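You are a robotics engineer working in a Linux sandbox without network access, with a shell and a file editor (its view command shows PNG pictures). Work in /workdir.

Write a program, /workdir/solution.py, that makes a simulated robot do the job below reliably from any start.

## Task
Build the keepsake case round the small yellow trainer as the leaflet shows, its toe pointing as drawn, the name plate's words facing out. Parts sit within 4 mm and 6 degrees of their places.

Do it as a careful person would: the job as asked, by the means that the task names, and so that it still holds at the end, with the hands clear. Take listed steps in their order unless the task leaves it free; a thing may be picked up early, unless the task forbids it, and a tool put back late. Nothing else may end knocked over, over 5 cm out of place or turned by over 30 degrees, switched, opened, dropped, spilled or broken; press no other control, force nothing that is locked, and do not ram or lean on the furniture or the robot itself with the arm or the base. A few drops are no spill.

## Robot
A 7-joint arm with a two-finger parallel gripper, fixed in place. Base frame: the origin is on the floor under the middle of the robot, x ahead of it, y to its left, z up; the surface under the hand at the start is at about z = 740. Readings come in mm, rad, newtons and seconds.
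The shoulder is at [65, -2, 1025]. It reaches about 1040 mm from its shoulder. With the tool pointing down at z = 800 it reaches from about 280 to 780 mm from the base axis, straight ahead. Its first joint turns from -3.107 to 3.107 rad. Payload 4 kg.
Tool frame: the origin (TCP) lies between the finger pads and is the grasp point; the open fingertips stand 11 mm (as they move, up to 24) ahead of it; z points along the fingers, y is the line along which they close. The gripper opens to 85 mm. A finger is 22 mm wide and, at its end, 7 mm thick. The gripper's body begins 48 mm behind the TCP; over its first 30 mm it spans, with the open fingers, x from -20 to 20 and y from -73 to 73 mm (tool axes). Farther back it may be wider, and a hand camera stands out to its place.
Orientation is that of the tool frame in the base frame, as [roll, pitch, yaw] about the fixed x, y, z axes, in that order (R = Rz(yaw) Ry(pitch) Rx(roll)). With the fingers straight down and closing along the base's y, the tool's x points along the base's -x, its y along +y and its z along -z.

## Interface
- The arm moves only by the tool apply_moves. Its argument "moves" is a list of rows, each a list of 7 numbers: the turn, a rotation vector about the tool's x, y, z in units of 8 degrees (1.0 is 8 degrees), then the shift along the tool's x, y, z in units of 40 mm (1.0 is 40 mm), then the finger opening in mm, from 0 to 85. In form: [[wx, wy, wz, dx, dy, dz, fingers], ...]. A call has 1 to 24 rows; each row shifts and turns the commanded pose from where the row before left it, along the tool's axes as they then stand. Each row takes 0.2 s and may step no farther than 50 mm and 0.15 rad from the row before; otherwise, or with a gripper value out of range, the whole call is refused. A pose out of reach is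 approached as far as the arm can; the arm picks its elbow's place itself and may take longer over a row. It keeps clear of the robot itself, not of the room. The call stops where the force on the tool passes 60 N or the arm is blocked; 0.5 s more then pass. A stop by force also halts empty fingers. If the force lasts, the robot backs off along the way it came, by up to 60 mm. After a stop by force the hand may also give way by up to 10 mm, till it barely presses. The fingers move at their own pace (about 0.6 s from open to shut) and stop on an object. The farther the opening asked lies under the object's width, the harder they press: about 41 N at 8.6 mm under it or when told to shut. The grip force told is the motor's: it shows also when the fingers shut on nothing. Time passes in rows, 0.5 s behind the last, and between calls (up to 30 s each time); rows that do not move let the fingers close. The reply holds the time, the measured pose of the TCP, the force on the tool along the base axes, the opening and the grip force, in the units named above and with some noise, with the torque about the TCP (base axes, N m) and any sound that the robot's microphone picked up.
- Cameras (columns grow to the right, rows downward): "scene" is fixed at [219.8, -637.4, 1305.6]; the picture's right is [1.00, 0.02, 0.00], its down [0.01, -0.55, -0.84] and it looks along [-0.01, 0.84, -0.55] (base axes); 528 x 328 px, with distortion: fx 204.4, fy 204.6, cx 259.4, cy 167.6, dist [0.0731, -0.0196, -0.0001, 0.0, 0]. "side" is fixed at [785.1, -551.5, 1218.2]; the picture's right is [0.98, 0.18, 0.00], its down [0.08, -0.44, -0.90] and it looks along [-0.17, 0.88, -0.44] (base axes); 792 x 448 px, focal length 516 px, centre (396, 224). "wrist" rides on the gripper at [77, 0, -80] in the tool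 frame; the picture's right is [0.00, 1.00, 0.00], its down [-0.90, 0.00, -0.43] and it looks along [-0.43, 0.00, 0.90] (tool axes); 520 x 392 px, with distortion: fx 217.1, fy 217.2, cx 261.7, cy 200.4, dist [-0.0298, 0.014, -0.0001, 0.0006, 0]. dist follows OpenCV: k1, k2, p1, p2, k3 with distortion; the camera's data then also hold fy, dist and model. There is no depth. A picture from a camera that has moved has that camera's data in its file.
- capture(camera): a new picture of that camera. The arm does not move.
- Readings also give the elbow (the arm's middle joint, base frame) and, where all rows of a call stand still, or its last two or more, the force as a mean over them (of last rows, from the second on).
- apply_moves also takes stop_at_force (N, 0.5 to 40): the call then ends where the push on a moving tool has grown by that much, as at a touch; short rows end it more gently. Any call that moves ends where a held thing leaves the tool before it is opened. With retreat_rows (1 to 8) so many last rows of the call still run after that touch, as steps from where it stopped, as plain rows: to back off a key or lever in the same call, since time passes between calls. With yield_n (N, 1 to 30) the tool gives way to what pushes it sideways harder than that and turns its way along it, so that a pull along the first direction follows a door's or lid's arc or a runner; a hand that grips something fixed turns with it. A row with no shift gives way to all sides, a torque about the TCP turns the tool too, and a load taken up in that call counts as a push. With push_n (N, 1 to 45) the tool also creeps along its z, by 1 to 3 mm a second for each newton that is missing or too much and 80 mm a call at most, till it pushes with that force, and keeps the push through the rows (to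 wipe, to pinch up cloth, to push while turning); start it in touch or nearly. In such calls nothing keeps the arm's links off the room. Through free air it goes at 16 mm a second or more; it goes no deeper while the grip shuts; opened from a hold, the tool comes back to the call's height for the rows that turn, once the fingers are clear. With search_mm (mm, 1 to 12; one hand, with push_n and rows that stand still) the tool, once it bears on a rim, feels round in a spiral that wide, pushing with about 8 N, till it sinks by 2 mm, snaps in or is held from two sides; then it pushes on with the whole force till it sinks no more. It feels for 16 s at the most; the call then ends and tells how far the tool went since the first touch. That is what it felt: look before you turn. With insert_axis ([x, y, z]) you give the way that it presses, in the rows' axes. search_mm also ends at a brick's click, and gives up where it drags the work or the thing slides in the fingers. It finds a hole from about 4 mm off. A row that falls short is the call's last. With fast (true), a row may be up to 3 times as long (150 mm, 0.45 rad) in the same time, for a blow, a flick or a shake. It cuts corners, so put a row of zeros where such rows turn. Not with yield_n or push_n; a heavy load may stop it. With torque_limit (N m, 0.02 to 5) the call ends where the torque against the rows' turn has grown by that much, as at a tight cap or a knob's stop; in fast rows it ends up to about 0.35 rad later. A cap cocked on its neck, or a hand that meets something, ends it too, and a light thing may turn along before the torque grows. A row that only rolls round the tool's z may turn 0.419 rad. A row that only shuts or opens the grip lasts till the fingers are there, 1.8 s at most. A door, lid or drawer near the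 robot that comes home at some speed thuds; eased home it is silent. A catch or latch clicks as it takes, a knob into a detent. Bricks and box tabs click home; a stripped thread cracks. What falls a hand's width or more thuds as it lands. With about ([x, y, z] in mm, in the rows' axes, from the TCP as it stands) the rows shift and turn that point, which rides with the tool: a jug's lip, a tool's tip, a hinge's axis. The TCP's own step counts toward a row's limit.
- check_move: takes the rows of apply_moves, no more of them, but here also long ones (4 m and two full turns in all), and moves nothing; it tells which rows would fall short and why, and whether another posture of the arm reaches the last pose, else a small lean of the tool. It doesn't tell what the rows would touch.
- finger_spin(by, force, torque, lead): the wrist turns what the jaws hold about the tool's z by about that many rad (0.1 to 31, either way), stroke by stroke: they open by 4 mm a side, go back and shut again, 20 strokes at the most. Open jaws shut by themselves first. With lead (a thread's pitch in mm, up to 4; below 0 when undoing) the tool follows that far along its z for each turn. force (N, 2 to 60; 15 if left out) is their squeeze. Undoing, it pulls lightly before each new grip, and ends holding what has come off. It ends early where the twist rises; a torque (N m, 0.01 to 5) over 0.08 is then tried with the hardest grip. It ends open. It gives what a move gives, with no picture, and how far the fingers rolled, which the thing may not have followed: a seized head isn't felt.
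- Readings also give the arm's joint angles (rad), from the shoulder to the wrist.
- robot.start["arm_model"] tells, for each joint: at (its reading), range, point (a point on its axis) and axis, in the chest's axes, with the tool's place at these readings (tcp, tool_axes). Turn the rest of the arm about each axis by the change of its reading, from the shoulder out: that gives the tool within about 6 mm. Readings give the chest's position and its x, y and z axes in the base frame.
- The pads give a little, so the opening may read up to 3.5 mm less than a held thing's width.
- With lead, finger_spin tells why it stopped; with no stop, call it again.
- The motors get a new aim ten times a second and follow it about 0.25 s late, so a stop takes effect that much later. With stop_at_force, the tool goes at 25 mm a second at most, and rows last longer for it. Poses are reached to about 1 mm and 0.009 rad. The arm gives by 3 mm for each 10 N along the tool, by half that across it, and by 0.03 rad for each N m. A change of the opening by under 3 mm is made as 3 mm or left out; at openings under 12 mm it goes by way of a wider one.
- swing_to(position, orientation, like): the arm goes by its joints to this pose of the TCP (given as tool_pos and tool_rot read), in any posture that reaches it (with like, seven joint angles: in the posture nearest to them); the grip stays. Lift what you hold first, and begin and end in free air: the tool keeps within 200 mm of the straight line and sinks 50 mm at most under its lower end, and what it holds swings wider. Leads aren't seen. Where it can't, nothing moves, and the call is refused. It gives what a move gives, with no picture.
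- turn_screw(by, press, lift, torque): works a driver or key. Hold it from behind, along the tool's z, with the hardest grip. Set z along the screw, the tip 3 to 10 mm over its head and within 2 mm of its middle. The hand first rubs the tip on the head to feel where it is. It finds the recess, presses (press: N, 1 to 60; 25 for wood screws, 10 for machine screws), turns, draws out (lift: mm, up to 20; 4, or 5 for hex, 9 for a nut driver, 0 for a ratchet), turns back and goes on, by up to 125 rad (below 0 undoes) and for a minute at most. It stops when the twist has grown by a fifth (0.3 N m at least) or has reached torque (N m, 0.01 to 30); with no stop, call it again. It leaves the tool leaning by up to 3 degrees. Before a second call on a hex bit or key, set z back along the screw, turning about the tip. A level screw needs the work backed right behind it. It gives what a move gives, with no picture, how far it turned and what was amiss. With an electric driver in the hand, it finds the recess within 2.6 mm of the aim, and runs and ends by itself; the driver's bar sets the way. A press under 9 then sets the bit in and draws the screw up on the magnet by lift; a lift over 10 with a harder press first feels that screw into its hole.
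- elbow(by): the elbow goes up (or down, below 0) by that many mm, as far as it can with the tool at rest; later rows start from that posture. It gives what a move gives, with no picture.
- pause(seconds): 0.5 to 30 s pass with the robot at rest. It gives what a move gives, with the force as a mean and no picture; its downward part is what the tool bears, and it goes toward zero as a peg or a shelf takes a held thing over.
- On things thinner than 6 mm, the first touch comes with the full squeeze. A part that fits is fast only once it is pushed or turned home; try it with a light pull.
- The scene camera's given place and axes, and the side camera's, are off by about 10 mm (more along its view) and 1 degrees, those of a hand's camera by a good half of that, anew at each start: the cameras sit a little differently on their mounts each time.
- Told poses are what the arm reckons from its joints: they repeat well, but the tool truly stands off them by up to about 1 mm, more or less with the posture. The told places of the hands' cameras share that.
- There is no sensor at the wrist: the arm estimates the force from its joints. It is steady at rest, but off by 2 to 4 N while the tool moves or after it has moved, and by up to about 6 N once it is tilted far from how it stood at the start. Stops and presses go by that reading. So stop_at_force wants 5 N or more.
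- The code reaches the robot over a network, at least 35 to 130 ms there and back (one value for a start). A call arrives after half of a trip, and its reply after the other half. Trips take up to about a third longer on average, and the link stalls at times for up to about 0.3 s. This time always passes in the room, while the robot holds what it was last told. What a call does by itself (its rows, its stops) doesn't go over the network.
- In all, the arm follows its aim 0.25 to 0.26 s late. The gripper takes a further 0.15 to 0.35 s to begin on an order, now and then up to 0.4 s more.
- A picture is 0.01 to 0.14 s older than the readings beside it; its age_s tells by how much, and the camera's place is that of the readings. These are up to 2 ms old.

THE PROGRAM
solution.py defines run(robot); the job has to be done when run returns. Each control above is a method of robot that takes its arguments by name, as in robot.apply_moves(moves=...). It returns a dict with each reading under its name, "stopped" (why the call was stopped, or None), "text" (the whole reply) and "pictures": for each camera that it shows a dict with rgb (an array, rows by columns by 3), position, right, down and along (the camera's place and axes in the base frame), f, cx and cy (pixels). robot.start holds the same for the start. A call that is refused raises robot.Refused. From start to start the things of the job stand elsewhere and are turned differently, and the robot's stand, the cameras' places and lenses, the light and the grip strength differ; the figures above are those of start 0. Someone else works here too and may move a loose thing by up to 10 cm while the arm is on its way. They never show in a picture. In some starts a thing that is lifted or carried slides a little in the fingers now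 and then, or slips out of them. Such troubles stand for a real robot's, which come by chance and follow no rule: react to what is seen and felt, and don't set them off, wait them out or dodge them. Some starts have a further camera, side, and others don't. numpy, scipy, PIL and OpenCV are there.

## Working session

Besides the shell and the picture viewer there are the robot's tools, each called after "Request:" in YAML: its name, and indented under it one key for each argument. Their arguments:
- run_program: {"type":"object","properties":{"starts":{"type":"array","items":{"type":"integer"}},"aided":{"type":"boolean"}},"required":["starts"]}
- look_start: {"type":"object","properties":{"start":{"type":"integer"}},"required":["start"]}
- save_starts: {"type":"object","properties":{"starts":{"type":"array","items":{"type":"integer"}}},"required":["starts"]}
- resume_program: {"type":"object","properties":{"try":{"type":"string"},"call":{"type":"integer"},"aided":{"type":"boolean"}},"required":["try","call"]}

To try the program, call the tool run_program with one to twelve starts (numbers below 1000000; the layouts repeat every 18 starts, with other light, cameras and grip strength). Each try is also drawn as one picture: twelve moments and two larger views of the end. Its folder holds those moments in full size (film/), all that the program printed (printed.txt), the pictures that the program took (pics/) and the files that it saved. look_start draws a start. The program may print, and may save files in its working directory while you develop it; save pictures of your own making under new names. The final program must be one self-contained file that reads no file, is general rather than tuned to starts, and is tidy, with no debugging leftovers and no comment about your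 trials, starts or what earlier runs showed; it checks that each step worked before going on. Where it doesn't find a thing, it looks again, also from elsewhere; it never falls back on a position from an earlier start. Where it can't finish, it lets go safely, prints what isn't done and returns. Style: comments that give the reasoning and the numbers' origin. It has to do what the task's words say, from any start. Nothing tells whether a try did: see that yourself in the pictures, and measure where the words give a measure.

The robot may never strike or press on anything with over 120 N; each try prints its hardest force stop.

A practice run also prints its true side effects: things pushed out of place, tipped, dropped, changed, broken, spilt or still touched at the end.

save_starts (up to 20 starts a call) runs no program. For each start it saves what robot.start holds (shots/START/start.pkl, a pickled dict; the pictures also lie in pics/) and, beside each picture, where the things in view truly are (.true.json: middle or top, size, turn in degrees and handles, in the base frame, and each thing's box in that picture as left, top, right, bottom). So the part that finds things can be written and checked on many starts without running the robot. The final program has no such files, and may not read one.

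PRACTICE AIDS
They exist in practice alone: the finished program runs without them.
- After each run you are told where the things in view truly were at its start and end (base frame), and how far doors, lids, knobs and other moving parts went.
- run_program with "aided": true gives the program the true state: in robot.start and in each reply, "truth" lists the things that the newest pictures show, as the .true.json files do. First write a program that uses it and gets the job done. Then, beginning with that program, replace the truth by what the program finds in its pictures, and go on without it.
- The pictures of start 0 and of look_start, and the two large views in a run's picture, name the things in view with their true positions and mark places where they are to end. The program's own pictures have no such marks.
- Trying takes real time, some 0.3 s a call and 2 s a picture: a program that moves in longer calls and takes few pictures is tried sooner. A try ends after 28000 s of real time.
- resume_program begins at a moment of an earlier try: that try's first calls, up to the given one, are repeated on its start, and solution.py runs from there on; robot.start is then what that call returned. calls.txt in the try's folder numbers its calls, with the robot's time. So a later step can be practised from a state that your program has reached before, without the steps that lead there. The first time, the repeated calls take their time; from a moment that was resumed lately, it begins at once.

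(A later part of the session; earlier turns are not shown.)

```bash
cd /workdir && head -c 29000 src/h_job.py
```

```text
# --------------------------------------------------------------------------- the job

class Job(Bench):
    """Takes each part from where it stands to its place in the case."""

    LIFT = 28.0    # out of a holder, whose rails are 18 mm high, with room to spare
    HOVER = 18.0   # over the point where a part begins to go in; it may have slid down in the fingers
    SLIDE = 40.0   # the fingers reach 36 mm down a part; beyond that it is out of them
    # A hole draws a part in from about 1.3 mm off, so these offsets cover some 2.5 mm all round.
    NUDGES = [(0, 0)] + [turn(z=angle)[:2, 0] * 1.5 for angle in (90, 270, 30, 210, 150, 330)]
    # The plate's slot has only 0.7 mm of play. The pads centre the plate along it, but not across.
    FINE_NUDGES = [(0, 0.7 * k) for k in (0, 1, -1, 2, -2, 3, -3, 4, -4, 5, -5)] + NUDGES[3:]

    def __init__(self, robot):
        super().__init__(robot)
        self.slid = np.eye(4)   # how far the base has been slid in all

    # ---- choosing a grip

    def off_and_up(self, part, grip, way, height):
        """The open hand's poses from a grip up to `height`: straight up, or by `way` if the part has fallen."""
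        *way, last = way if part.astray else way[:1]
        return way + self.column(last, hand(grip.opening), height)

    def strain(self, part, poses, ways, rise):
        """How awkward each of the grips' ways (last axis) is for the arm with a part at each of `poses`."""
        return np.max([self.arm.strain(poses[..., None, :, :] @ [way[end] for way in ways], rise)
                       for end in ((0, -1) if part.astray else (0,))], axis=0)

    def costs(self, part, grips, goals, entry, start=None):
        """What it costs to bring a part to each goal by each grip (last axis), taking it at `start`."""
        placing = self.strain(part, goals, [grip.leaving for grip in grips], entry + self.HOVER)
        taking = 0 if start is None else self.strain(part, start, [grip.taking for grip in grips], self.LIFT)
        return [grip.cost for grip in grips] + placing + taking

    def choose(self, part, grips, goals, entry, dislike=0.0):
        """Set the cheapest grip that leaves room round the hand at both ends; returns its goal's index."""
        solids, safe = self.solids([part]) + self.TOP, self.safe
        # Round a fallen part, the fingertips have to come close to what it lies on.
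        tight, tips = (0.5, shift(z=-3)) if part.astray else (1.5, np.eye(4))

        def room(boxes, poses, least=15.0):
            for pose in poses:
                least = least and min(least, boxes.at(pose).gap(solids, 15))
                least *= least > tight
            return least

        rooms = {part.grip: 15.0} if part is self.held else {
            grip: room(hand(grip.opening), self.off_and_up(part, grip, self.upright(part) @ grip.taking, safe))
            for grip in grips if self.arm.strain(part.pose @ grip.taking[0], self.LIFT) < np.inf}
        grips, best, choice = [grip for grip in rooms if rooms[grip]], np.inf, None
        if not grips:
            return None
        costs = (self.costs(part, grips, goals, entry, None if part is self.held else part.pose).T + dislike).T
        least = costs + [12 / max(rooms[grip], 2) for grip in grips]
        for goal, k in zip(*np.unravel_index(np.argsort(least, axis=None), least.shape)):
            if least[goal, k] >= best:
                break
            grip = grips[k]
            boxes = hand(grip.opening) + fingers(grip.width).at(tips)
            gap = room(boxes, self.column(goals[goal] @ grip.pose, boxes, safe), rooms[grip])
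            gap = gap and room(hand(grip.opening), self.off_and_up(part, grip, goals[goal] @ grip.leaving, safe), gap)
            if gap and costs[goal, k] + 12 / max(gap, 2) < best:
                best, choice, part.grip = costs[goal, k] + 12 / max(gap, 2), goal, grip
        note('plan', part, round(float(best), 1), len(grips), len(goals), part.grip and six_of(part.grip.pose))
        return choice

    def plan(self, part):
        """Choose a grip and a place in the case."""
        choice = self.choose(part, part.grips, self.base.pose @ part.places, part.entry)
        part.place = None if choice is None else part.places[choice]
        return choice is not None

    def rests(self, part):
        """Where a fallen part can be set down: groups of (poses, how deep it goes in, into what), the upright first.

        A post or the wall stands on its pegs on level ground, a sheet in its holder or its place. A
        sheet can also stand on its end in the holder, and all but a pane can be picked up lying.
        """
        shape, home = part.shape, part.holder.pose @ part.home
        frames, solids = [thing.pose for thing in (self.base, self.rack, self.board)], self.solids([part])

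        def level(way, marks=Boxes(), uneven=0.5):
            return Ground(solids + marks, self.base.pose[:3, 3]).level_spots(shape, way, frames, uneven), FREE, None

        def held_in(*angles):
            poses = [shape.turned(home, turn(y=angle) @ turn(z=yaw)) for angle in angles for yaw in (0, 180)]
            poses = [shift(z=TRAY - shape.solids.at(pose).heights[0]) @ pose for pose in poses]
            return np.array(poses), part.sunk, part.holder

        if shape in (POST, WALL):
            ways = [turn(x=90), turn(x=-90)] + [turn(y=90), turn(y=-90)] * (shape is POST)
            # The wall is too large for most level patches, but can lie across the edge of the base or a tray.
            return ([level(np.eye(4), BASE_MARKS.at(self.base.pose))] + [level(way) for way in ways]
                    + [level(way, uneven=FLOOR - TABLE + 2) for way in ways if shape is WALL])
        # Stood on a corner, 10 degrees short of its balance, it drops upright between the rails.
        tilt = np.degrees(np.arctan2(*shape.solids.half[0, ::2])) - 10
        return ([held_in(*[up + share * tilt for share in (0, -0.5, 0.5, -1, 1) for up in (0, 180)[:1 + shape.glass]]),
                 (self.base.pose @ part.places, part.entry, self.base)]
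                + [held_in(90), held_in(-90)] * (shape is not LONG_PANE)
                + [level(turn(x=angle)) for angle in (90, -90) if shape is PLATE])

    def dislike(self, part, poses, upright):
        """What speaks against each of a group of rests: being far off, aslant, or not yet `upright`."""
        dislike = np.abs(np.linalg.norm(poses[:, :2, 3], axis=1) - 570) / 80 + 3 * (poses is not upright)
        dislike += 8 * (1 - np.abs(poses[:, 2, :3]).max(1)) ** 0.5
        if len(poses) and len(upright) and abs(poses[0, 2, 2]) < 0.5:
            # The arm can't always turn it upright at once; then the grip after this one has to.
            ground = part.shape.solids.at(poses[0]).heights[0]
            grips = [grip for grip in odd_grips(part)
                     if hand(grip.opening).at(poses[0] @ grip.taking[0]).heights[0] > ground]
            finish = self.costs(part, grips, upright[::1 + len(upright) // 200], FREE).min(0)
            dislike += 10 + (finish + self.strain(part, poses, [grip.taking for grip in grips], self.LIFT)).min(1)
            dislike[alike(poses, part.pose)] = np.inf
        return dislike

    def leads_on(self, part, pose, upright):
        """Whether there is a clear grip by which a part at `pose` could be stood upright."""
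        state = part.local, part.bearer, part.grip
        part.put(pose)
        choice = self.choose(part, odd_grips(part), upright[::1 + len(upright) // 200], FREE)
        part.local, part.bearer, part.grip = state
        return choice is not None

    def plan_rest(self, part):
        """Choose a grip and where to set a part down for a new one; returns the latter, as for set_down()."""
        fallen = part.astray and part.holder
        groups = self.rests(part) if fallen else [(part.taken_from[0][None], part.sunk, part.holder)]
        rests = [(pose, entry, holder) for poses, entry, holder in groups for pose in poses]
        poses, upright = np.array([rest[0] for rest in rests]), groups[0][0]
        dislike = np.concatenate([self.dislike(part, group[0], upright) for group in groups])
        grips = list(odd_grips(part))
        if part.shape.glass and part is not self.held:
            grips += scoops(part, Ground(self.solids([part]), part.pose[:3, 3]))
        for _ in range(20):
            choice = self.choose(part, grips, poses, min(rest[1] for rest in rests), dislike)
            if choice is None:
                break
            if part is self.held or abs(poses[choice, 2, 2]) > 0.5 or self.leads_on(part, poses[choice], upright):
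                note('rest', part, six_of(poses[choice]), poses[choice][2, :3], len(part.grip.taking), 'tilt', 180 - tilt_of(part.pose @ part.grip.taking[0]), part.grip.cost)
                return rests[choice]
            dislike[alike(poses, poses[choice])] = np.inf
        raise Stuck(f'no grip on the {part.name} is both within reach and clear')

    def handy_case(self):
        """Where the base should be slid for all its places to be well within reach, if anywhere."""
        case = self.base.pose
        outward = turn(z=self.arm.bearing(case[:3, 3]))[:3, :3]
        grid = np.arange(-120, 61, 6), np.arange(-30, 31, 15), np.arange(-32, 33, 4)
        moves = np.array(list(itertools.product(*grid)))

        def moved(move):
            return shift(*outward @ (*move[:2], 0)) @ case @ turn(z=move[2])

        cases = np.array([moved(move) for move in moves])
        # A cost of 4 is still easy. A slide may end a step of the grid short, so those count too.
        costs = [self.costs(part, part.grips, cases[:, None] @ part.places, part.entry,
                            None if part.astray else part.pose).min((1, 2))
                 for part in self.parts if part.bearer is not self.base]
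        strain = np.clip(np.array(costs) - 4, 0, 100).sum(0)
        strain = maximum_filter(strain.reshape([len(ticks) for ticks in grid]), (3, 1, 3)).ravel()
        effort = moves.any(1) + np.hypot(moves[:, 0], moves[:, 1]) / 60 + np.abs(moves[:, 2]) / 40
        # In all, the base has to stay within 5 cm and 30 degrees of where it stood.
        whole = self.slid @ inv(case) @ cases
        too_far = (np.hypot(whole[:, 0, 3], whole[:, 1, 3]) > 44) | (whole[:, 0, 0] < np.cos(np.radians(26)))
        effort[too_far & moves.any(1)] = np.inf
        solids = self.solids([self.base] + [part for part in self.parts if part.bearer is self.base])
        for move in moves[np.argsort(strain + effort)]:
            if not move.any():
                return None
            if min(BASE.solids.at(moved(move * share)).gap(solids) for share in (1, 0.5)) > 6:
                return moved(move)

    # ---- taking

    def locate(self, part):
        """Measure a part where it stands, after making sure of what it stands in; returns the views."""
        for _ in range(0 if part.astray else 3):
            if part.holder and part.bearer is part.holder:
                part.put(part.holder.pose @ part.home, part.holder)
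            point, yaw = part.shape.solids.at(part.pose).middle[0], yaw_of(part.pose)
            if part.bearer is None:
                views = self.look_round(point)
            else:
                views = [self.look_at(point, [yaw - 90, yaw + 90], -45 if part.shape is PLATE else 0)]
            if part.bearer is None or self.confirm(part.bearer, views):
                # What has been put back may stand anywhere along its slot.
                fit = max((self.settle(part, views, part.pose @ shift(x), 3)
                           for x in ((0, -9, 9, -18, 18) if part.taken_from else (0,))), key=lambda fit: fit.support)
                note('located', part, fit)
                if fit.good:
                    part.put(fit.pose, part.bearer)
                    if part.shape is PLATE and self.faces_back(part, views[0]):
                        part.put(part.pose @ turn(z=180), part.bearer)
                    part.lost_at = None
                    return views
                if part.lost_at is not None:
                    break
            if not self.find_again(part.bearer or part):
                break
        return self.seek(part)

    def faces_back(self, plate, view):
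        """Whether the words are on the plate's +y side: they stand on grey, its back is bare brass."""
        side = np.sign(carry(inv(plate.pose), view.eye(self.mount))[1])
        face = [[(x, 1.5 * side, z) for x in range(-20, 21, 2)] for z in range(-15, -6, 2)]
        yellow = np.median(sample(chroma(view), view.pixels(carry(plate.pose, face), self.mount))[..., 1])
        note('brass', side, round(float(yellow - self.cast[1]), 2), carry(inv(plate.pose), view.eye(self.mount)))
        return (yellow - self.cast[1] > 0.6) == (side < 0)

    def upright(self, part):
        """A part's pose once the pads have squared it: a leaning sheet stands up on its foot."""
        if part.shape is LID or part.astray:
            return part.pose
        foot = part.pose @ part.shape.foot
        return shift(*foot[:3, 3]) @ turn(z=yaw_of(foot)) @ inv(part.shape.foot)

    def grasp(self, part, views):
        """Close the fingers on a part by the chosen grip."""
        arm, grip = self.arm, part.grip
        above = part.shape.solids.at(part.pose).heights[1] + 15
        arm.fingers(grip.opening)
        self.travel(self.off_and_up(part, grip, self.upright(part) @ grip.taking, above)[-1])
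        if not part.astray:
            # A last look, from close by: it may have been moved while the arm was on its way.
            view = self.shoot()
            fit = self.fit(part, views + [view], hunt=2)
            near = self.fit(part, [view], fit.pose, hunt=0)
            note('before the grip', part, fit, near)
            if not (fit.good and near.support > 0.8 * part.shape.enough):
                part.miss()
                raise Trouble(f'the {part.name} is no longer where it was seen')
            part.put(fit.pose, part.bearer)
        way = self.off_and_up(part, grip, self.upright(part) @ grip.taking, above)
        stopped = arm.line(*way[::-1], speed=40, stop_at_force=12 if part.shape.glass and part.astray else 8)
        # Next to a fallen part, the fingertips may well touch what it lies on.
        if not stopped or np.linalg.norm(arm.pose[:3, 3] - way[0][:3, 3]) < 3:
            arm.fingers(max(0, grip.width - 15))
            arm.rest_a_moment()
        gap = arm.gap
        if not grip.holds(gap):
            arm.fingers(grip.opening)
            reached = np.argmin([np.linalg.norm((pose - arm.pose)[:3, 3]) for pose in way])
            self.checked(arm.line(*way[reached + 1:], speed=50))
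            part.miss()
            raise Trouble(f'the fingers stand {gap} mm apart at the {part.name}' + f' ({stopped})' * bool(stopped))
        if part.bearer is not self.base:
            part.taken_from = self.upright(part), part.bearer
        # The pads centre the part and square it; only in their plane does it stay as it stood.
        off = six_of(inv(arm.pose) @ way[0]) * (1, 0, 1, 0, 1, 0)
        part.put(arm.pose @ step(off) @ inv(grip.pose), arm)

    def pick(self, part, views):
        """Take a part and lift it clear of what it stood in."""
        self.grasp(part, views)
        fit = self.in_hand(part, self.shoot())
        part.as_gripped = fit.change[:6] if fit.support > 0.6 else np.zeros(6)
        note('gripped', part, self.arm.gap, fit)
        clear = part.shape.solids.at(part.pose).heights[0] + self.LIFT
        self.checked(self.arm.line(*self.column(self.arm.aim, part.shape.solids.at(part.local), clear), speed=30))

    # ---- placing

    def in_hand(self, part, view):
        """Fit a held part: it can slide and turn in the plane of the pads."""
        frame = view.tool @ shift(z=fingertip(part.grip.width) - 11)
        return Fit(part.shape.edges, part.shape.solids, view.tool @ part.local, Boxes(), [view], self.mount,
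                   frame, (3, 0.3, 3, 0.3, 3, 0.3), hunt=4)

    def follow_slide(self, part):
        """Allow for a slide in the fingers. Set against the fit at the grip, the model's errors cancel."""
        fit = self.in_hand(part, self.shoot())
        slide = (fit.change[:6] - part.as_gripped) * (1, 0, 1, 0, 1, 0)
        note('in hand', part, slide, fit)
        if fit.support > 0.6 and (np.abs(slide) > 1 + 2 * fit.doubt[:6]).any():
            note('SLID', part, slide)
            part.put(fit.frame @ step(slide) @ inv(fit.frame) @ part.pose, self.arm)

    def follow_turn(self, trainer):
        """Allow for the pinch on its round heel having turned the trainer, as it does by up to 4 degrees."""
        view, heel = self.shoot(), trainer.pose @ HEEL
        # Meanwhile it is squashed by 10 to 20 % between the fingers, and bulges by 2 %.
        squashes = [inv(trainer.local) @ np.diag([1.02, length, 1.02, 1]) @ trainer.local
                    for length in np.arange(0.8, 0.93, 0.02)]
        fit = max((Fit(carry(squash, TRAINER.edges), TRAINER.solids, trainer.pose, self.solids(opaque=True), [view],
                       self.mount, heel, (2, 0.7, 0.7, 0.5, 0.7, 2), hunt=3) for squash in squashes),
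                  key=lambda fit: fit.support)
        if fit.support > TRAINER.enough:
            trainer.put(heel @ turn(z=fit.change[5]) @ inv(heel) @ trainer.pose, self.arm)
        note('in hand', trainer, fit)

    def see(self, thing, sides=(-90, 90)):
        """A view of the base or a tray from over its middle, in which it is measured."""
        for _ in range(2):
            view = self.look_at(thing.pose[:3, 3], yaw_of(thing.pose) + np.array(sides))
            if self.confirm(thing, [view]):
                return view
            self.find_again(thing)
        raise Trouble(f'the {thing.name} is not seen')

    def hover(self, part):
        """Bring a part over its place, and measure the case from there unless the lid hides it."""
        for _ in range(4):
            if not self.plan(part):
                raise Trouble(f'the {part.name} does not reach its place in this grip')
            self.travel(shift(z=part.entry + self.HOVER) @ self.base.pose @ part.place @ inv(part.local))
            view = self.shoot()
            note('hover', part)
            self.checked(None)
            if part.shape is LID or self.confirm(self.base, [self.past_the_load(view)]):
                return
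            self.find_again(self.base)
        raise Trouble('the case is not seen from over its place')

    def lower(self, goal, speed):
        """Move a held part till it is there or meets something; the reading is up to 4 N off."""
        self.arm.line(goal, speed=speed, stop_at_force=9)
        self.checked(None)

    def feel_down(self, part, place, entry, aside, clear):
        """Go `aside` of a place at the height `clear`, and down till the part rests; returns its height."""
        arm = self.arm
        goal = place @ shift(*aside) @ inv(part.local)

        def height():
            return part.pose[2, 3] - place[2, 3]

        if height() < clear:
            self.checked(arm.line(shift(z=goal[2, 3] + clear - arm.aim[2, 3]) @ arm.aim, speed=20))
        self.lower(shift(z=clear) @ goal, 15)
        arm.rest_a_moment()
        # The joints stop a little short of their aim, and stay so on the way down.
        goal = shift(*(arm.aim - arm.pose)[:2, 3] * 0.7) @ goal
        self.lower(shift(z=max(entry - 7, -3)) @ goal, 8)
        if entry > 7 and (not arm.reading['stopped'] or height() < entry / 2):
            # 3 mm beyond its place the arm presses with about 5 N.
            self.lower(shift(z=-3) @ goal, 20 if entry > 20 else 8)
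        note('felt', part, np.array(aside), height(), arm.force)
        return height()

    def seat(self, part, place, entry):
        """Put a held part `entry` deep into a place; where it lands on the rim, try a little aside."""
        home = min(entry / 2, 20)
        height = self.feel_down(part, place, entry, (0, 0), entry + self.HOVER - 5)
        if height < -2.3 and entry < FREE:
            raise Trouble(f'the {part.name} finds nothing to rest on')
        if height < home:
            return
        # It is on the rim, or it is home and has slid down in the fingers: a touch well beside the
        # opening, where there is only rim, tells by how much.
        most = height if height < self.SLIDE else max(height - entry, 0)
        slide = self.feel_down(part, place, entry, (0, -6), entry + most + 4) - entry
        part.put(shift(z=-np.clip(slide, 0, self.SLIDE)) @ part.pose, self.arm)
        nudges = self.FINE_NUDGES if part.shape is PLATE else self.NUDGES
        if not any(self.feel_down(part, place, entry, nudge, entry + 4) < home for nudge in nudges):
            raise Trouble(f'the {part.name} does not go in')

    def release(self, part, pose, bearer):
        """Let go of a part that rests at `pose`, and rise clear of it."""
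        arm, grip = self.arm, part.grip
        part.put(pose, bearer)
        arm.fingers(grip.width + 12)
        way, clear = arm.aim @ inv(grip.pose) @ grip.leaving, part.shape.solids.at(pose).heights[1] + 25
        self.checked(arm.line(*self.off_and_up(part, grip, way, clear), speed=50))

    def verify(self, part):
        """See that a part sits in its place, with a millimetre and two degrees to spare."""
        views = [self.see(self.base)]
        # A pane barely shows there; but it was felt to go down its whole height between the posts.
        if part.shape.glass:
            return
        for last in (False, True):
            fit = self.fit(part, views)
            off = six_of(inv(part.pose) @ fit.pose)
            note('placed', part, fit, off)
            if fit.good and np.linalg.norm(off[:3]) < 3 and np.linalg.norm(off[3:]) < 4:
                return
            if not last:
                views.append(self.see(self.base, (0, 180)))
        if fit.good:
            part.put(fit.pose, self.base)
        raise Trouble(f'the {part.name} is not seen in its place')

    def set_down(self, part, pose, entry, holder):
        """Set a held part down for a new grip. A holder is measured first, as it may have been pushed."""
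        if holder:
            local = inv(holder.pose) @ pose
            self.see(holder)
            pose = holder.pose @ local
        self.travel(shift(z=entry + self.SLIDE) @ pose @ inv(part.local))
        self.seat(part, pose, entry)
        self.release(part, pose, holder)
        # A pane is the same both ways up, so one that stands level in the rack is as the kit had it.
        if part.shape.glass and holder is self.rack and abs(pose[2, 2]) > 0.999:
            part.astray = False

    def put_back(self):
        self.set_down(self.held, *self.plan_rest(self.held))

    def draw_case_near(self):
        """Slide the base by its wall where some of its places are hard to reach; returns whether it did."""
        wall = self.parts[0]
        goal = self.handy_case() if wall.bearer is self.base else None
        if goal is None:
            return False
        note('handy', six_of(inv(self.base.pose) @ goal))
        views = self.locate(wall)
        if self.choose(wall, wall.grips, (goal @ wall.place)[None], 0) is None:
            return False
        self.grasp(wall, views)
        before = self.base.pose
        self.arm.line(goal @ inv(before) @ self.arm.aim, speed=15, stop_at_force=20)
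        case = wall.pose @ inv(wall.place)
        self.base.put(shift(*case[:2, 3], FLOOR) @ turn(z=yaw_of(case)))
        self.release(wall, self.base.pose @ wall.place, self.base)
        # The wall twists in the fingers, so the base lags behind.
        self.see(self.base)
        self.slid = self.slid @ inv(before) @ self.base.pose
        note('slid', six_of(self.slid))
        return True

    def take(self, part):
        """Get a part into the hand by a grip that will do for its place."""
        # The case is best moved as soon as the wall is in; as it lags, that may take a second go.
        if part is self.parts[1] and not part.taken_from and self.draw_case_near():
            self.draw_case_near()
        for _ in range(4):
            if part.shape is LID and part.taken_from:   # in the hand, it will hide the case
                self.see(self.base)
            views = self.locate(part)
            if tilt_of(part.pose) < 40 and self.plan(part):
                return self.pick(part, views)
            if part.astray and part.holds:
                rest = self.plan_rest(part)
                self.pick(part, views)
                self.set_down(part, *rest)
            elif not self.draw_case_near():
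                break
        raise Trouble(f'no grip on the {part.name} will do for its place')

    def build_in(self, part, attempts=7):
        """One step of the leaflet; after a trouble it goes on from whatever state things are in."""
        second_go = False
        for _ in range(attempts):
            try:
                # What has failed twice in one grip gets a new one; a pane does so at once, as the
                # camera sees it edge-on and can't tell whether it has turned in the fingers.
                if self.held and (second_go or part.shape.glass or part.grip not in part.grips):
                    self.put_back()
                second_go = self.held is part
                if not second_go:
                    self.take(part)
                self.hover(part)
                if part.shape is TRAINER:
                    self.follow_turn(part)
                elif second_go or part.shape is LID:   # which goes in too little for a slide to be felt
                    self.follow_slide(part)
                self.seat(part, self.base.pose @ part.place, part.entry)
                part.astray = False
                self.release(part, self.base.pose @ part.place, self.base)
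                return self.verify(part)
            except Trouble as trouble:
                print(f'Trouble with the {part.name}: {trouble}.')
        raise Stuck(f'the {part.name} could not be put in')

    def disturbed(self):
        """The parts that have to be put in again after a fall: only the trainer stands loose in the case."""
        trainer = next(part for part in self.parts if part.shape is TRAINER)
        shaken, self.shaken = self.shaken, False
        try:
            if shaken and trainer.bearer is self.base and self.parts[-1].bearer is not self.base:
                self.verify(trainer)
        except Trouble as trouble:
            print(f'After the fall, {trouble}.')
            return [trainer]
        return []

    def stand_clear(self):
        """Leave nothing in the hand, and the hand above everything."""
        arm = self.arm
        try:
            if self.held:
                self.put_back()
        except Stuck as trouble:
            print(f'While clearing up: {trouble}.')
        if self.held:
            # It is lowered onto whatever is under it; past the table's edge it is better kept.
            fall = TABLE - 10 - self.load().at(arm.aim).heights[0]
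            if arm.line(shift(z=fall) @ arm.aim, speed=25, stop_at_force=9):
                arm.fingers(self.held.grip.opening)
                self.held.put(self.held.pose)
        arm.line(*self.column(arm.aim, self.load(), self.safe + 10)[1:])


def run(robot):
    job = Job(robot)
    to_do = list(job.parts)
    try:
        job.survey()
        while to_do:
            job.build_in(to_do[0])
            to_do[:1] = job.disturbed()
        print('The case is built.')
    except Stuck as trouble:
        print(f'Stopped: {trouble}. Not in place: {", ".join(part.name for part in to_do)}.')
    job.stand_clear()
```

```bash
cd /workdir && sed -n 262,365p src/f_things.py; sed -n 1,95p src/g_bench.py
```

```text
def scoops(pane, ground):
    """Grips on a pane that the hand can't line up with as it lies; it is too wide for the jaws.

    One pad goes under an edge at a slant, and raises it till the pane stands between the fingers.
    """
    for side in (0, 90, 180, 270):
        # In the hinge's frame, z leads from the far edge to the near one and y is up from the underside.
        frame = pane.shape.middle @ turn(y=side)
        frame = frame @ turn(z=180 * ((pane.pose @ frame)[2, 1] < 0))
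        half, _, depth = np.abs(frame[:3, :3]).T @ pane.shape.solids.half[0]
        hinge, xs, pushes = frame @ shift(0, -1.5, -depth), np.arange(-half, half, 3), np.arange(0, 101, 2)
        ahead = carry(pane.pose @ hinge, [[(x, 0, -push) for push in pushes] for x in xs])
        free = np.where(ground.room(ahead) < -3, pushes, np.inf).min(1)
        touching = xs[free <= free.min() + 2]
        # About a hinge that slopes by much, a pane doesn't swing.
        slants = (20, 35, 45, 60, 72, 82) if abs((pane.pose @ hinge)[2, 0]) < 0.45 else (20,)
        for along in np.linspace(11 - half, half - 11, 2 * int(half / 20) + 1):
            # What is met to one side of the push only turns the pane.
            stop = free.min() if touching.min() - 11 <= along <= touching.max() + 11 else np.inf
            for slant, lean in itertools.product(slants, (-20, 0, 20)):
                yield from scoop(pane, ground, hinge @ shift(along), 2 * depth, stop, slant, lean, abs(along) / 30)


def scoop(pane, ground, hinge, span, stop, slant, lean, cost):
    """One such grip, for either side of the camera, if it can work; the pane slides for `stop` if pushed."""

    def pad(raised, pushed, overlap):
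        """The end of the pad, with the edge on it; its z points back along the finger."""
        edge = hinge @ shift(z=-pushed) @ turn(x=-raised) @ shift(z=span)
        return edge @ turn(x=raised - slant) @ shift(z=-overlap) @ turn(y=lean)

    # It reaches as far under the edge as the ground allows; on a flat pane it only meets the edge's face.
    tip = list(itertools.product((-11, 0, 11), (0, -4, -7.5), [0]))
    overlap = next((overlap for overlap in np.arange(12, -2.1, -0.5) if all(
        ground.room(carry(pane.pose @ pad(0, pushed, overlap), tip)).min() > 0.6 for pushed in (-8, 3))), None)
    if overlap is None:
        return
    # A pad that is within 43 degrees of upright just pushes a level pane along, unless something stops
    # that. Each degree of the pane's slope allows half a degree more.
    rise, slope = np.degrees(np.arcsin((pane.pose @ [pad(0, 0, 0), hinge])[[0, 1], 2, [1, 2]]))
    pressed = overlap < 1 or rise + slope / 2 < 43
    push = stop if pressed else 0
    if push == np.inf:
        return
    # The pad gains on the edge as it rises, so that the edge can't slip off it.
    way = [pad(share * (slant - 10), push + 3 + 8 * share, overlap) for share in np.linspace(1, 0, 6)]
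    way = [shift(*-8 * (way[0] @ turn(y=-lean))[:3, 2]) @ way[0], *way,
           pad(0, -4 - overlap * np.cos(np.radians(slant)), overlap)]
    cost += 5 + slant / 15 + abs(lean) / 10 + 16 / (overlap + 4) + span / 60 + 6 * pressed + push / 30
    for heading in (0, 180):
        # It is taken to be as deep in the hand as it can get; by how much it isn't is felt later.
        grip = Grip(hinge @ shift(0, 1.5, span - overlap - 20) @ turn(y=lean), heading, 0, 3, cost, depth=0, play=29)
        grip.taking = way @ shift(0, grip.opening / 2, fingertip(grip.opening)) @ pointing_down(heading)
        yield grip


def face_holds(xs, zs):
    return [((x, 0, z), heading, 3, 0, 99) for x in xs for z in zs for heading in (0, 180)]


# The fingertips stop 2 mm short of what a post lies on, and just short of the wall's board. For
# the thin plate they go down till they touch.
POST_HOLDS = [((0, 0, z), heading, 18, 0, beyond)
              for z in (-22, -50, -80) for heading in (0, 90, 180, 270) for beyond in (99, 7, 3, 0)]
WALL_HOLDS = ([((x, 0, z), heading, 4, 0, 99) for x in (-50, 0, 50) for z in (-22, -82) for heading in (0, 180)]
              + [((x, 0, z), heading, 18, 0, -2.5 if heading % 180 else 99)
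                 for x in (-113, 113) for z in (-22, -55) for heading in (0, 90, 180, 270)])
PLATE_HOLDS = (face_holds((-24, 0, 24), (-3, -15, -27))
               + [((0, 0, z), heading, 60, 0, beyond)
                  for z in (-10, -15, -20) for heading in (90, 270) for beyond in (99, 2.3)]
               + [((x, 0, -15), heading, 30, 90, 1.8) for x in (-15, 0, 15) for heading in (90, 270)])


def kit():
    """The leaflet, the base and the trays; and the parts in the leaflet's order."""
    base, leaflet = Thing('base', BASE, FLOOR), Thing('leaflet', LEAFLET, TABLE)
    # What stands on a tray at the start tells which way round it is.
    rack = Thing('rack', RACK, TRAY, [('oak felt', [(x, 70, 70) for x in range(-113, 114, 28)])])
    board = Thing('board', BOARD, TRAY, [('oak', [(x, -75, z) for x in (-105, -45) for z in (50, 90)])])

    def either_way(pose):
        return [pose, pose @ turn(z=180)]

    def pane(name, shape, place, home):
        holds = face_holds(np.linspace(-1, 1, 5) * (shape.solids.half[0, 0] - 12), (-12, -50, -88))
        return Part(name, shape, either_way(place), POST_HEIGHT, edge_grips(3, (0, -15, 15)), holds, rack, home, 18)

    def post(name, place, x):
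        return Part(name, POST, [place], PEG, POST_GRIPS, POST_HOLDS, board, shift(x, -75, 118), 16)

    parts = [
        Part('back wall', WALL, [shift(0, 50, POST_HEIGHT)], PEG, edge_grips(4, (0, -15, 15)),
             WALL_HOLDS, rack, shift(0, 70, 118), 16),
        post('left post', shift(-113, -50, POST_HEIGHT), -105),
        post('right post', shift(113, -50, POST_HEIGHT) @ turn(z=90), -45),
        Part('trainer', TRAINER, [shift(0.7, 0.7, 1)], FREE, TRAINER_GRIPS, level=TRAY),
        pane('left pane', SHORT_PANE, shift(-113, 0, 100) @ turn(z=90), shift(-70, -70, 100)),
        pane('right pane', SHORT_PANE, shift(113, 0, 100) @ turn(z=90), shift(70, -70, 100)),
        pane('long pane', LONG_PANE, shift(0, -50, 100), shift(0, 0, 100)),
        Part('name plate', PLATE, [shift(0, -76.25, 22)], 8, PLATE_GRIPS,
             PLATE_HOLDS, board, shift(-75, -128, 30), 9),
        Part('lid', LID, either_way(shift(z=128)), 5, LID_GRIPS, level=TRAY + 36)]
    return [leaflet, base, board, rack], parts

# --------------------------------------------------------------------------- getting about

class Bench:
    """The arm among the things: what it sees of them, and the ways that keep clear of them."""

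    TOP = Boxes.of((-1500, 1500, -1500, 1500, TABLE - 50, TABLE))

    def __init__(self, robot):
        self.robot, self.arm = robot, Arm(robot)
        self.mount = told_mount(robot.start['pictures']['wrist'], self.arm.pose)
        self.cast, self.shaken = None, False   # the light's colour; whether something has just fallen
        others, self.parts = kit()
        self.leaflet, self.base, self.board, self.rack = others
        self.things = others + self.parts

    @property
    def held(self):
        return next((part for part in self.parts if part.bearer is self.arm), None)

    def solids(self, but=(), opaque=False):
        """The boxes of all that is known and not in the hand."""
        return sum((thing.shape.solids.at(thing.pose) for thing in self.things
                    if thing.local is not None and thing.bearer is not self.arm and thing not in but
                    and not (opaque and thing.shape.glass)), Boxes())

    def load(self):
        """The hand with what it holds, in the tool frame."""
        held = self.held
        return hand(self.arm.gap) + (held.shape.solids.at(held.local) if held else Boxes())

    @property
    def safe(self):
        """The height above which only the leaflet is in the way, wherever things are moved to."""
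        # A part that is lost may be standing on its end.
        tops = [TABLE + 225 if part.lost_at is not None else part.shape.solids.at(part.pose).heights[1]
                for part in self.parts if part.local is not None and part is not self.held]
        return 25 + max([TRAY + 118] + tops)

    # ---- ways

    def column(self, pose, load, height):
        """Poses up from `pose` till `load` is above `height`; they bend where the reach ends."""
        poses, rise = [pose], height - load.at(pose).heights[0]
        count = max(0, int(np.ceil(rise / 25)))
        wrist = self.arm.wrist(pose)
        inward = np.r_[wrist[:2], 0] / np.hypot(*wrist[:2]) * (-3 if np.linalg.norm(wrist) > 500 else 3)
        for _ in range(count):
            pose = shift(z=rise / count) @ pose
            while self.arm.spare_reach(pose) < min(8, self.arm.spare_reach(shift(*inward) @ pose)):
                pose = shift(*inward) @ pose
            poses.append(pose)
        return poses

    def swing_room(self, postures, load):
        """The least gap on a swing by the joints through these postures; it may not sag much either."""
        solids = self.solids() + self.TOP.at(shift(z=self.safe - 40 - TABLE))
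        return min(load.at(self.arm.forward(joints)[0]).gap(solids)
                   for one, two in zip(postures, postures[1:])
                   for joints in np.linspace(one, two, 3 + int(np.abs(two - one).max() / 0.06)))

    def drawn_up(self, pose, rise, inward):
        """A pose that is higher and, as far as the arm can fold, nearer to the robot."""
        arm = self.arm
        way = turn(z=arm.bearing(pose[:3, 3]))[:2, 0] * -min(inward, np.linalg.norm(pose[:2, 3]) - 400)
        poses = [shift(*share * way, rise) @ pose for share in (1, 0.5, 0)]
        return next((up for up in poses if arm.spare_reach(up) > 0 and arm.bend(up) < 115 and not arm.barred(up)), pose)

    def travel(self, goal):
        """Straight up, over everything and straight down to `goal`, feeling for a touch there."""
        load = self.load()
        self.checked(self.arm.line(*self.column(self.arm.aim, load, self.safe + 10)[1:]))
        down = self.column(goal, load, self.safe + 10)[::-1]
        ends = [self.arm.aim, down[0]]
        postures = [np.array(self.arm.reading['joint angles']), self.arm.posture(down[0])]
        # A swing bulges and sags; if the plain one comes near anything, go higher and further in.
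        routes = []
        for rise, inward in ((0, 0), (40, 40), (80, 100), (140, 180)):
            stops = [self.drawn_up(end, rise, inward) for end in ends if rise]
            joints = [self.arm.solve(stop, like)[0] for stop, like in zip(stops, postures)] + postures[1:]
            routes.append((self.swing_room(postures[:1] + joints, load), stops + ends[1:], joints))
            if routes[-1][0] >= min([22] + [load.at(end).gap(self.solids()) - 4 for end in ends]):
                break
        room, stops, joints = max(routes, key=lambda route: route[0])
        if room < 4:
            raise Trouble('there is no clear way for the hand')
        for stop, posture in zip(stops, joints):
            self.checked(self.arm.swing(stop, posture))
        self.checked(self.arm.line(*down[1:], stop_at_force=10))

    def checked(self, stopped):
        """For a move through what should be free air."""
        held = self.held
        if held and ('left the tool' in (stopped or '') or not held.grip.holds(self.arm.gap)):
            note('slipped', held, six_of(held.pose), six_of(held.taken_from[0]))
```

```bash
cd /workdir && cat src/c_see.py src/d_search.py src/e_fit.py
```

```text
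# --------------------------------------------------------------------------- pictures

class View:
    """A picture of the wrist camera, with the hand as it stood."""

    def __init__(self, picture, tool, opening):
        self.rgb = picture['rgb']
        self.image = self.rgb.astype(np.float32)
        self.tool, self.opening = tool, opening
        self.focal = np.array([picture['f'], picture.get('fy', picture['f'])])
        self.centre = np.array([picture['cx'], picture['cy']])
        self.dist = picture.get('dist', [0.0] * 5)
        self.in_front = fingers(opening).at(tool)

    def behind(self, solids):
        """The same view, knowing of more that is in the way."""
        view = copy.copy(self)
        view.in_front = self.in_front + solids
        return view

    def keen(self):
        """The same view with the redness as a fourth colour, which is what a pane changes most."""
        view = copy.copy(self)
        view.image = np.dstack([0.7 * self.image, 400 * chroma(self)[..., 0]])
        return view

    def pixels(self, points, mount):
        """Where points (..., 3) show; `mount` is the camera's pose in the tool frame."""
        local = carry(inv(self.tool @ mount), points)
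        depth = np.maximum(local[..., 2], 1.0)
        x, y = np.clip(local[..., 0] / depth, -2, 2), np.clip(local[..., 1] / depth, -2, 2)
        k1, k2, p1, p2, k3 = self.dist
        r = x * x + y * y
        gain = 1 + r * (k1 + r * (k2 + r * k3))
        bent = [x * gain + 2 * p1 * x * y + p2 * (r + 2 * x * x),
                y * gain + p1 * (r + 2 * y * y) + 2 * p2 * x * y]
        return np.stack(bent, -1) * self.focal + self.centre

    def rays(self, mount):
        """The line of sight of every pixel, as a unit vector."""
        pixels = np.indices(self.rgb.shape[1::-1], float).T.reshape(-1, 1, 2)
        flat = cv2.undistortPoints((pixels - self.centre) / self.focal, np.eye(3), np.array(self.dist))
        rays = np.c_[flat[:, 0], np.ones(len(flat))] @ (self.tool @ mount)[:3, :3].T
        return (rays / np.linalg.norm(rays, axis=1)[:, None]).reshape(self.rgb.shape)

    def eye(self, mount):
        return (self.tool @ mount)[:3, 3]

    def shows(self, points, mount):
        """Which points (n, 3) are in the picture and not behind the fingers."""
        pixels = self.pixels(points, mount)
        inside = ((pixels > 3) & (pixels < np.array(self.rgb.shape[1::-1]) - 4)).all(1)
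        inside[inside] = ~self.in_front.hide(self.eye(mount), points[inside], slack=-1.5)
        return inside


def told_mount(picture, tool):
    """The wrist camera's pose in the tool frame as told, which is off by up to some 12 mm."""
    camera = shift(*picture['position'])
    axes = np.column_stack([picture['right'], picture['down'], picture['along']])
    camera[:3, :3] = Rotation.from_matrix(axes).as_matrix()
    return inv(tool) @ camera


def sample(image, pixels):
    """The image's values at pixels (rows, columns, 2), between the pixel centres too."""
    return cv2.remap(image, pixels.astype(np.float32), None, cv2.INTER_CUBIC,
                     borderMode=cv2.BORDER_REPLICATE)


# --------------------------------------------------------------------------- finding by colour

# Each material's log(red/green) and log(green/blue), less those of the blue-grey table.
MATERIALS = dict(table=(0, 0), white=(0.09, 0.05), pine=(0.17, 0.24), oak=(0.37, 0.37),
                 felt=(-0.06, -0.26), yellow=(0.30, 0.75))


def chroma(view):
    logs = np.log(cv2.GaussianBlur(view.rgb, (0, 0), 0.8).astype(np.float32) + 8)
    return logs[..., :2] - logs[..., 1:]


def table_chroma(views):
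    """The light's cast: the table is the least red of the greyish things, and fills much."""
    values = np.concatenate([chroma(view)[:230:2, ::2].reshape(-1, 2) for view in views])
    values = values[np.abs(values[:, 1]) < 0.15]
    return np.median(values[values[:, 0] < np.percentile(values[:, 0], 45)], axis=0)


def materials(view, cast):
    """Each pixel's nearest material, as an index; the first ratio varies half as much."""
    values = np.minimum(chroma(view) - cast, (1.0, 0.75))[:, :, None]
    return (((values - np.array(list(MATERIALS.values()))) * (2, 1)) ** 2).sum(3).argmin(2)


def ring(x0, x1, y0, y1, z, grow=0.0, count=8):
    """Points along the sides of a level rectangle that is grown by `grow`."""
    x0, x1, y0, y1 = x0 - grow, x1 + grow, y0 - grow, y1 + grow
    along = (np.arange(count) + 0.5) / count
    return ([(x0 + (x1 - x0) * t, y, z) for t in along for y in (y0, y1)]
            + [(x, y0 + (y1 - y0) * t, z) for t in along for x in (x0, x1)])


def search(marks, views, mount, cast, middle, radius, yaws, cell, taken=()):
    """The upright pose within `radius` of `middle` at which most marks show their colour.

    Marks are groups of (materials, points of the thing). Returns the pose and the share of
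    points that agree, each group counting the same and a point that isn't shown as 0.3.
    It keeps 150 mm from the poses that are `taken`.
    """
    extent = max(np.linalg.norm(np.array(points)[:, :2], axis=1).max() for _, points in marks)
    inner, border = int(radius / cell), int(extent / cell) + 1
    ticks = cell * np.arange(-inner - border, inner + border + 1.0)
    labels = [materials(view, cast) for view in views]

    def level(z):
        """For each material, the share of the views that show it at this height."""
        points = np.stack(np.broadcast_arrays(ticks[:, None], ticks, z), -1).reshape(-1, 3) + middle
        votes = np.zeros((len(MATERIALS), len(points)), np.float32)
        for view, label in zip(views, labels):
            shown = np.flatnonzero(view.shows(points, mount))
            column, row = np.round(view.pixels(points[shown], mount)).astype(int).T
            votes[label[row, column], shown] += 1
        return votes.reshape(-1, len(ticks), len(ticks))

    levels = {z: level(z) for z in {point[2] for _, points in marks for point in points}}
    layers = []
    for names, points in marks:
        wanted = [list(MATERIALS).index(name) for name in names.split()]
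        for z in {point[2] for point in points}:
            total = levels[z].sum(0)
            share = np.where(total > 0, levels[z][wanted].sum(0) / np.maximum(total, 1), 0.3)
            layers.append(((share / len(points) / len(marks)).astype(np.float32),
                           [point for point in points if point[2] == z]))
    size, best = 2 * inner + 1, (None, -1.0)
    barred = np.zeros((size, size), np.float32)
    for pose in taken:
        cv2.circle(barred, ((pose[:3, 3] - middle)[1::-1] / cell + inner).astype(int).tolist(), 150 // cell, -1, -1)
    for yaw in yaws:
        score = barred.copy()
        for layer, points in layers:
            for i, j in np.round(carry(turn(z=yaw), points)[:, :2] / cell).astype(int) + border:
                score += layer[i:i + size, j:j + size]
        score = cv2.GaussianBlur(score, (0, 0), 1.0)
        i, j = np.unravel_index(score.argmax(), score.shape)
        if score[i, j] > best[1]:
            best = shift(*middle) @ shift(cell * (i - inner), cell * (j - inner)) @ turn(z=yaw), score[i, j]
    return best


# --------------------------------------------------------------------------- measuring by edges

class Trace:
    """A model's edges as points in one view, and how sharp the picture is across each."""

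    PITCH = 0.25  # pixels between the samples across an edge

    def __init__(self, view, mount, edges, solids, reach):
        lengths = np.linalg.norm(edges[:, 1] - edges[:, 0], axis=1)
        counts = np.clip(lengths / 3, 2, 24).astype(int)
        which = np.repeat(np.arange(len(edges)), counts)
        share = np.concatenate([(np.arange(count) + 1) / (count + 1) for count in counts])
        ways = (edges[:, 1] - edges[:, 0])[which]
        points = edges[which, 0] + share[:, None] * ways
        pixels = view.pixels(points, mount)
        along = view.pixels(points + ways / lengths[which, None], mount) - pixels
        scale = np.linalg.norm(along, axis=1)
        shown = view.shows(points, mount) & ~solids.hide(view.eye(mount), points) & (scale > 0.15)
        self.view, self.points, self.pixels = view, points[shown], pixels[shown]
        self.which = which[shown]
        along = along[shown] / scale[shown, None]
        self.across = np.column_stack([along[:, 1], -along[:, 0]])
        self.offsets = np.arange(-reach, reach + self.PITCH / 2, self.PITCH)
        self.strength = np.zeros((len(self.points), len(self.offsets)), np.float32)
        self.dark = np.zeros(len(self.points), bool)
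        if shown.any():
            # The change of colour over 1.5 pixels, three lines side by side against the grain.
            spots = np.arange(-reach - 0.75, reach + 0.75 + self.PITCH / 2, self.PITCH)
            lines = self.pixels[:, None] + spots[:, None] * self.across[:, None]
            colour = sum(sample(view.image, lines + side * along[:, None]) for side in (-1, 0, 1)) / 3
            self.strength = np.linalg.norm(colour[:, 6:] - colour[:, :-6], axis=2)
            self.dark = colour[..., :3].max((1, 2)) < 60

    def slopes(self, frame, mount):
        """Pixels across each edge for a unit of step() of the thing in `frame`, and of the mount."""
        moved = [self.view.pixels(carry(frame @ step(unit) @ inv(frame), self.points), mount)
                 for unit in 0.01 * np.eye(6)]
        moved += [self.view.pixels(self.points, mount @ step(unit)) for unit in 0.01 * np.eye(6)]
        return ((np.array(moved) - self.pixels) * self.across).sum(2).T / 0.01

    def nearest(self, least):
        """For each point, the offset of the best edge, nearer ones preferred, and if there is one."""
        g, rows = self.strength, np.arange(len(self.points))
        peak = (g[:, 1:-1] >= g[:, :-2]) & (g[:, 1:-1] > g[:, 2:]) & (g[:, 1:-1] > least)
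        nearness = 1 / (1 + (2 * self.offsets[1:-1] / self.offsets[-1]) ** 2)
        k = (peak * np.sqrt(g[:, 1:-1]) * nearness).argmax(1) + 1
        a, b, c = g[rows, k - 1], g[rows, k], g[rows, k + 1]
        return self.offsets[k] + self.PITCH * (a - c) / np.minimum(2 * (a - 2 * b + c), -1e-6), peak.any(1)


class Fit:
    """Moves a model until its edges lie on those in the views.

    It is free to move by step() in `frame`, about as far as the six `spread` values say (0: not
    at all). With `hunt`, every place within that many spreads is tried before it is refined.
    """

    LEAST = 9.0   # the weakest change of colour that counts as an edge; the grain makes about 4
    NOISE = 0.6   # pixels; more than an edge point's scatter, as neighbours share their errors
    CHANCE = 0.3  # the support that stray edges alone give a model

    def __init__(self, edges, solids, pose, others, views, mount, frame, spread,
                 hunt=0.0, reaches=(3, 2, 1.5, 1.5), mount_spread=(0,) * 6):
        self.model, self.others, self.views = (edges, solids), others, views
        self.start, self.start_mount, self.frame = pose, mount, frame
        self.spread = np.r_[spread, mount_spread].astype(float)
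        self.change = np.zeros(12)
        if hunt:
            self.hunt(hunt)
        for reach in reaches:
            self.refine(reach)
        traces = self.traces(1.5)
        found = [trace.nearest(self.LEAST) for trace in traces]
        self.hits = np.concatenate([there & (np.abs(offset) < 0.8) for offset, there in found])
        # An edge that isn't found in deep shadow says little against the fit.
        counts = np.where(np.concatenate([trace.dark for trace in traces]) & ~self.hits, 0.3, 1)
        self.support = self.hits.sum() / max(counts.sum(), 12)
        # A model that is off along its length still finds its long edges, so those along its x and
        # along its y are also counted apart. Edges under 8 mm are too short to be told apart.
        spans = np.abs(edges[:, 1] - edges[:, 0])[np.concatenate([trace.which for trace in traces])]
        groups = [(spans.argmax(1) == way) & (spans.max(1) > 8) for way in (0, 1)]
        self.weakest = min([self.support] + [self.hits[group].sum() / counts[group].sum()
                                             for group in groups if group.sum() >= 9])

    @property
    def pose(self):
        return self.frame @ step(self.change[:6]) @ inv(self.frame) @ self.start

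    @property
    def mount(self):
        return self.start_mount @ step(self.change[6:])

    def traces(self, reach):
        edges, solids = self.model
        return [Trace(view, self.mount, carry(self.pose, edges), solids.at(self.pose) + self.others, reach)
                for view in self.views]

    def slopes(self, traces):
        frame = self.frame @ step(self.change[:6])
        return np.concatenate([trace.slopes(frame, self.mount) for trace in traces])

    def hunt(self, spreads):
        """Try a grid, about a pixel fine, over the three freedoms that move the edges most."""
        slopes = self.slopes(self.traces(1))
        if len(slopes) < 6:
            return
        sweep = np.sqrt((slopes ** 2).mean(0)) * self.spread * spreads
        free = [k for k in np.argsort(-sweep)[:3] if sweep[k] > 0]
        grid = np.array(list(itertools.product(*[
            np.linspace(-1, 1, 2 * int(min(sweep[k], 15)) + 3) * self.spread[k] * spreads for k in free])))
        reach = int(min(np.abs(slopes[:, free]).dot(grid[-1]).max(), 60)) + 2
        strength = np.concatenate([trace.strength for trace in self.traces(reach)])
        strength = strength / (strength + 2 * self.LEAST)   # a faint edge counts nearly like a bold one
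        score = -0.002 * len(slopes) * ((grid / self.spread[free]) ** 2).sum(1)
        for slope, profile in zip(slopes[:, free], strength):
            spots = np.round((grid @ slope + reach) / Trace.PITCH).astype(int)
            score += profile[np.clip(spots, 0, len(profile) - 1)]
        self.change[free] = grid[score.argmax()]

    def refine(self, reach):
        """Least squares on the edges found within `reach` pixels, stray ones weighted down."""
        traces = self.traces(reach)
        offsets, there = map(np.concatenate, zip(*[trace.nearest(self.LEAST) for trace in traces]))
        free = self.spread > 0
        slopes, offsets = self.slopes(traces)[there][:, free], offsets[there]
        prior, change = self.spread[free] ** -2, np.zeros(free.sum())
        for _ in range(5):
            weight = self.NOISE ** -2 / (1 + ((offsets - slopes @ change) / (reach / 3)) ** 2)
            normal = slopes.T @ (slopes * weight[:, None]) + np.diag(prior)
            change = np.linalg.solve(normal, slopes.T @ (weight * offsets) - prior * self.change[free])
        self.change[free] += change
        self.doubt = np.zeros(12)
        self.doubt[free] = np.sqrt(np.diag(np.linalg.inv(normal)))
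```

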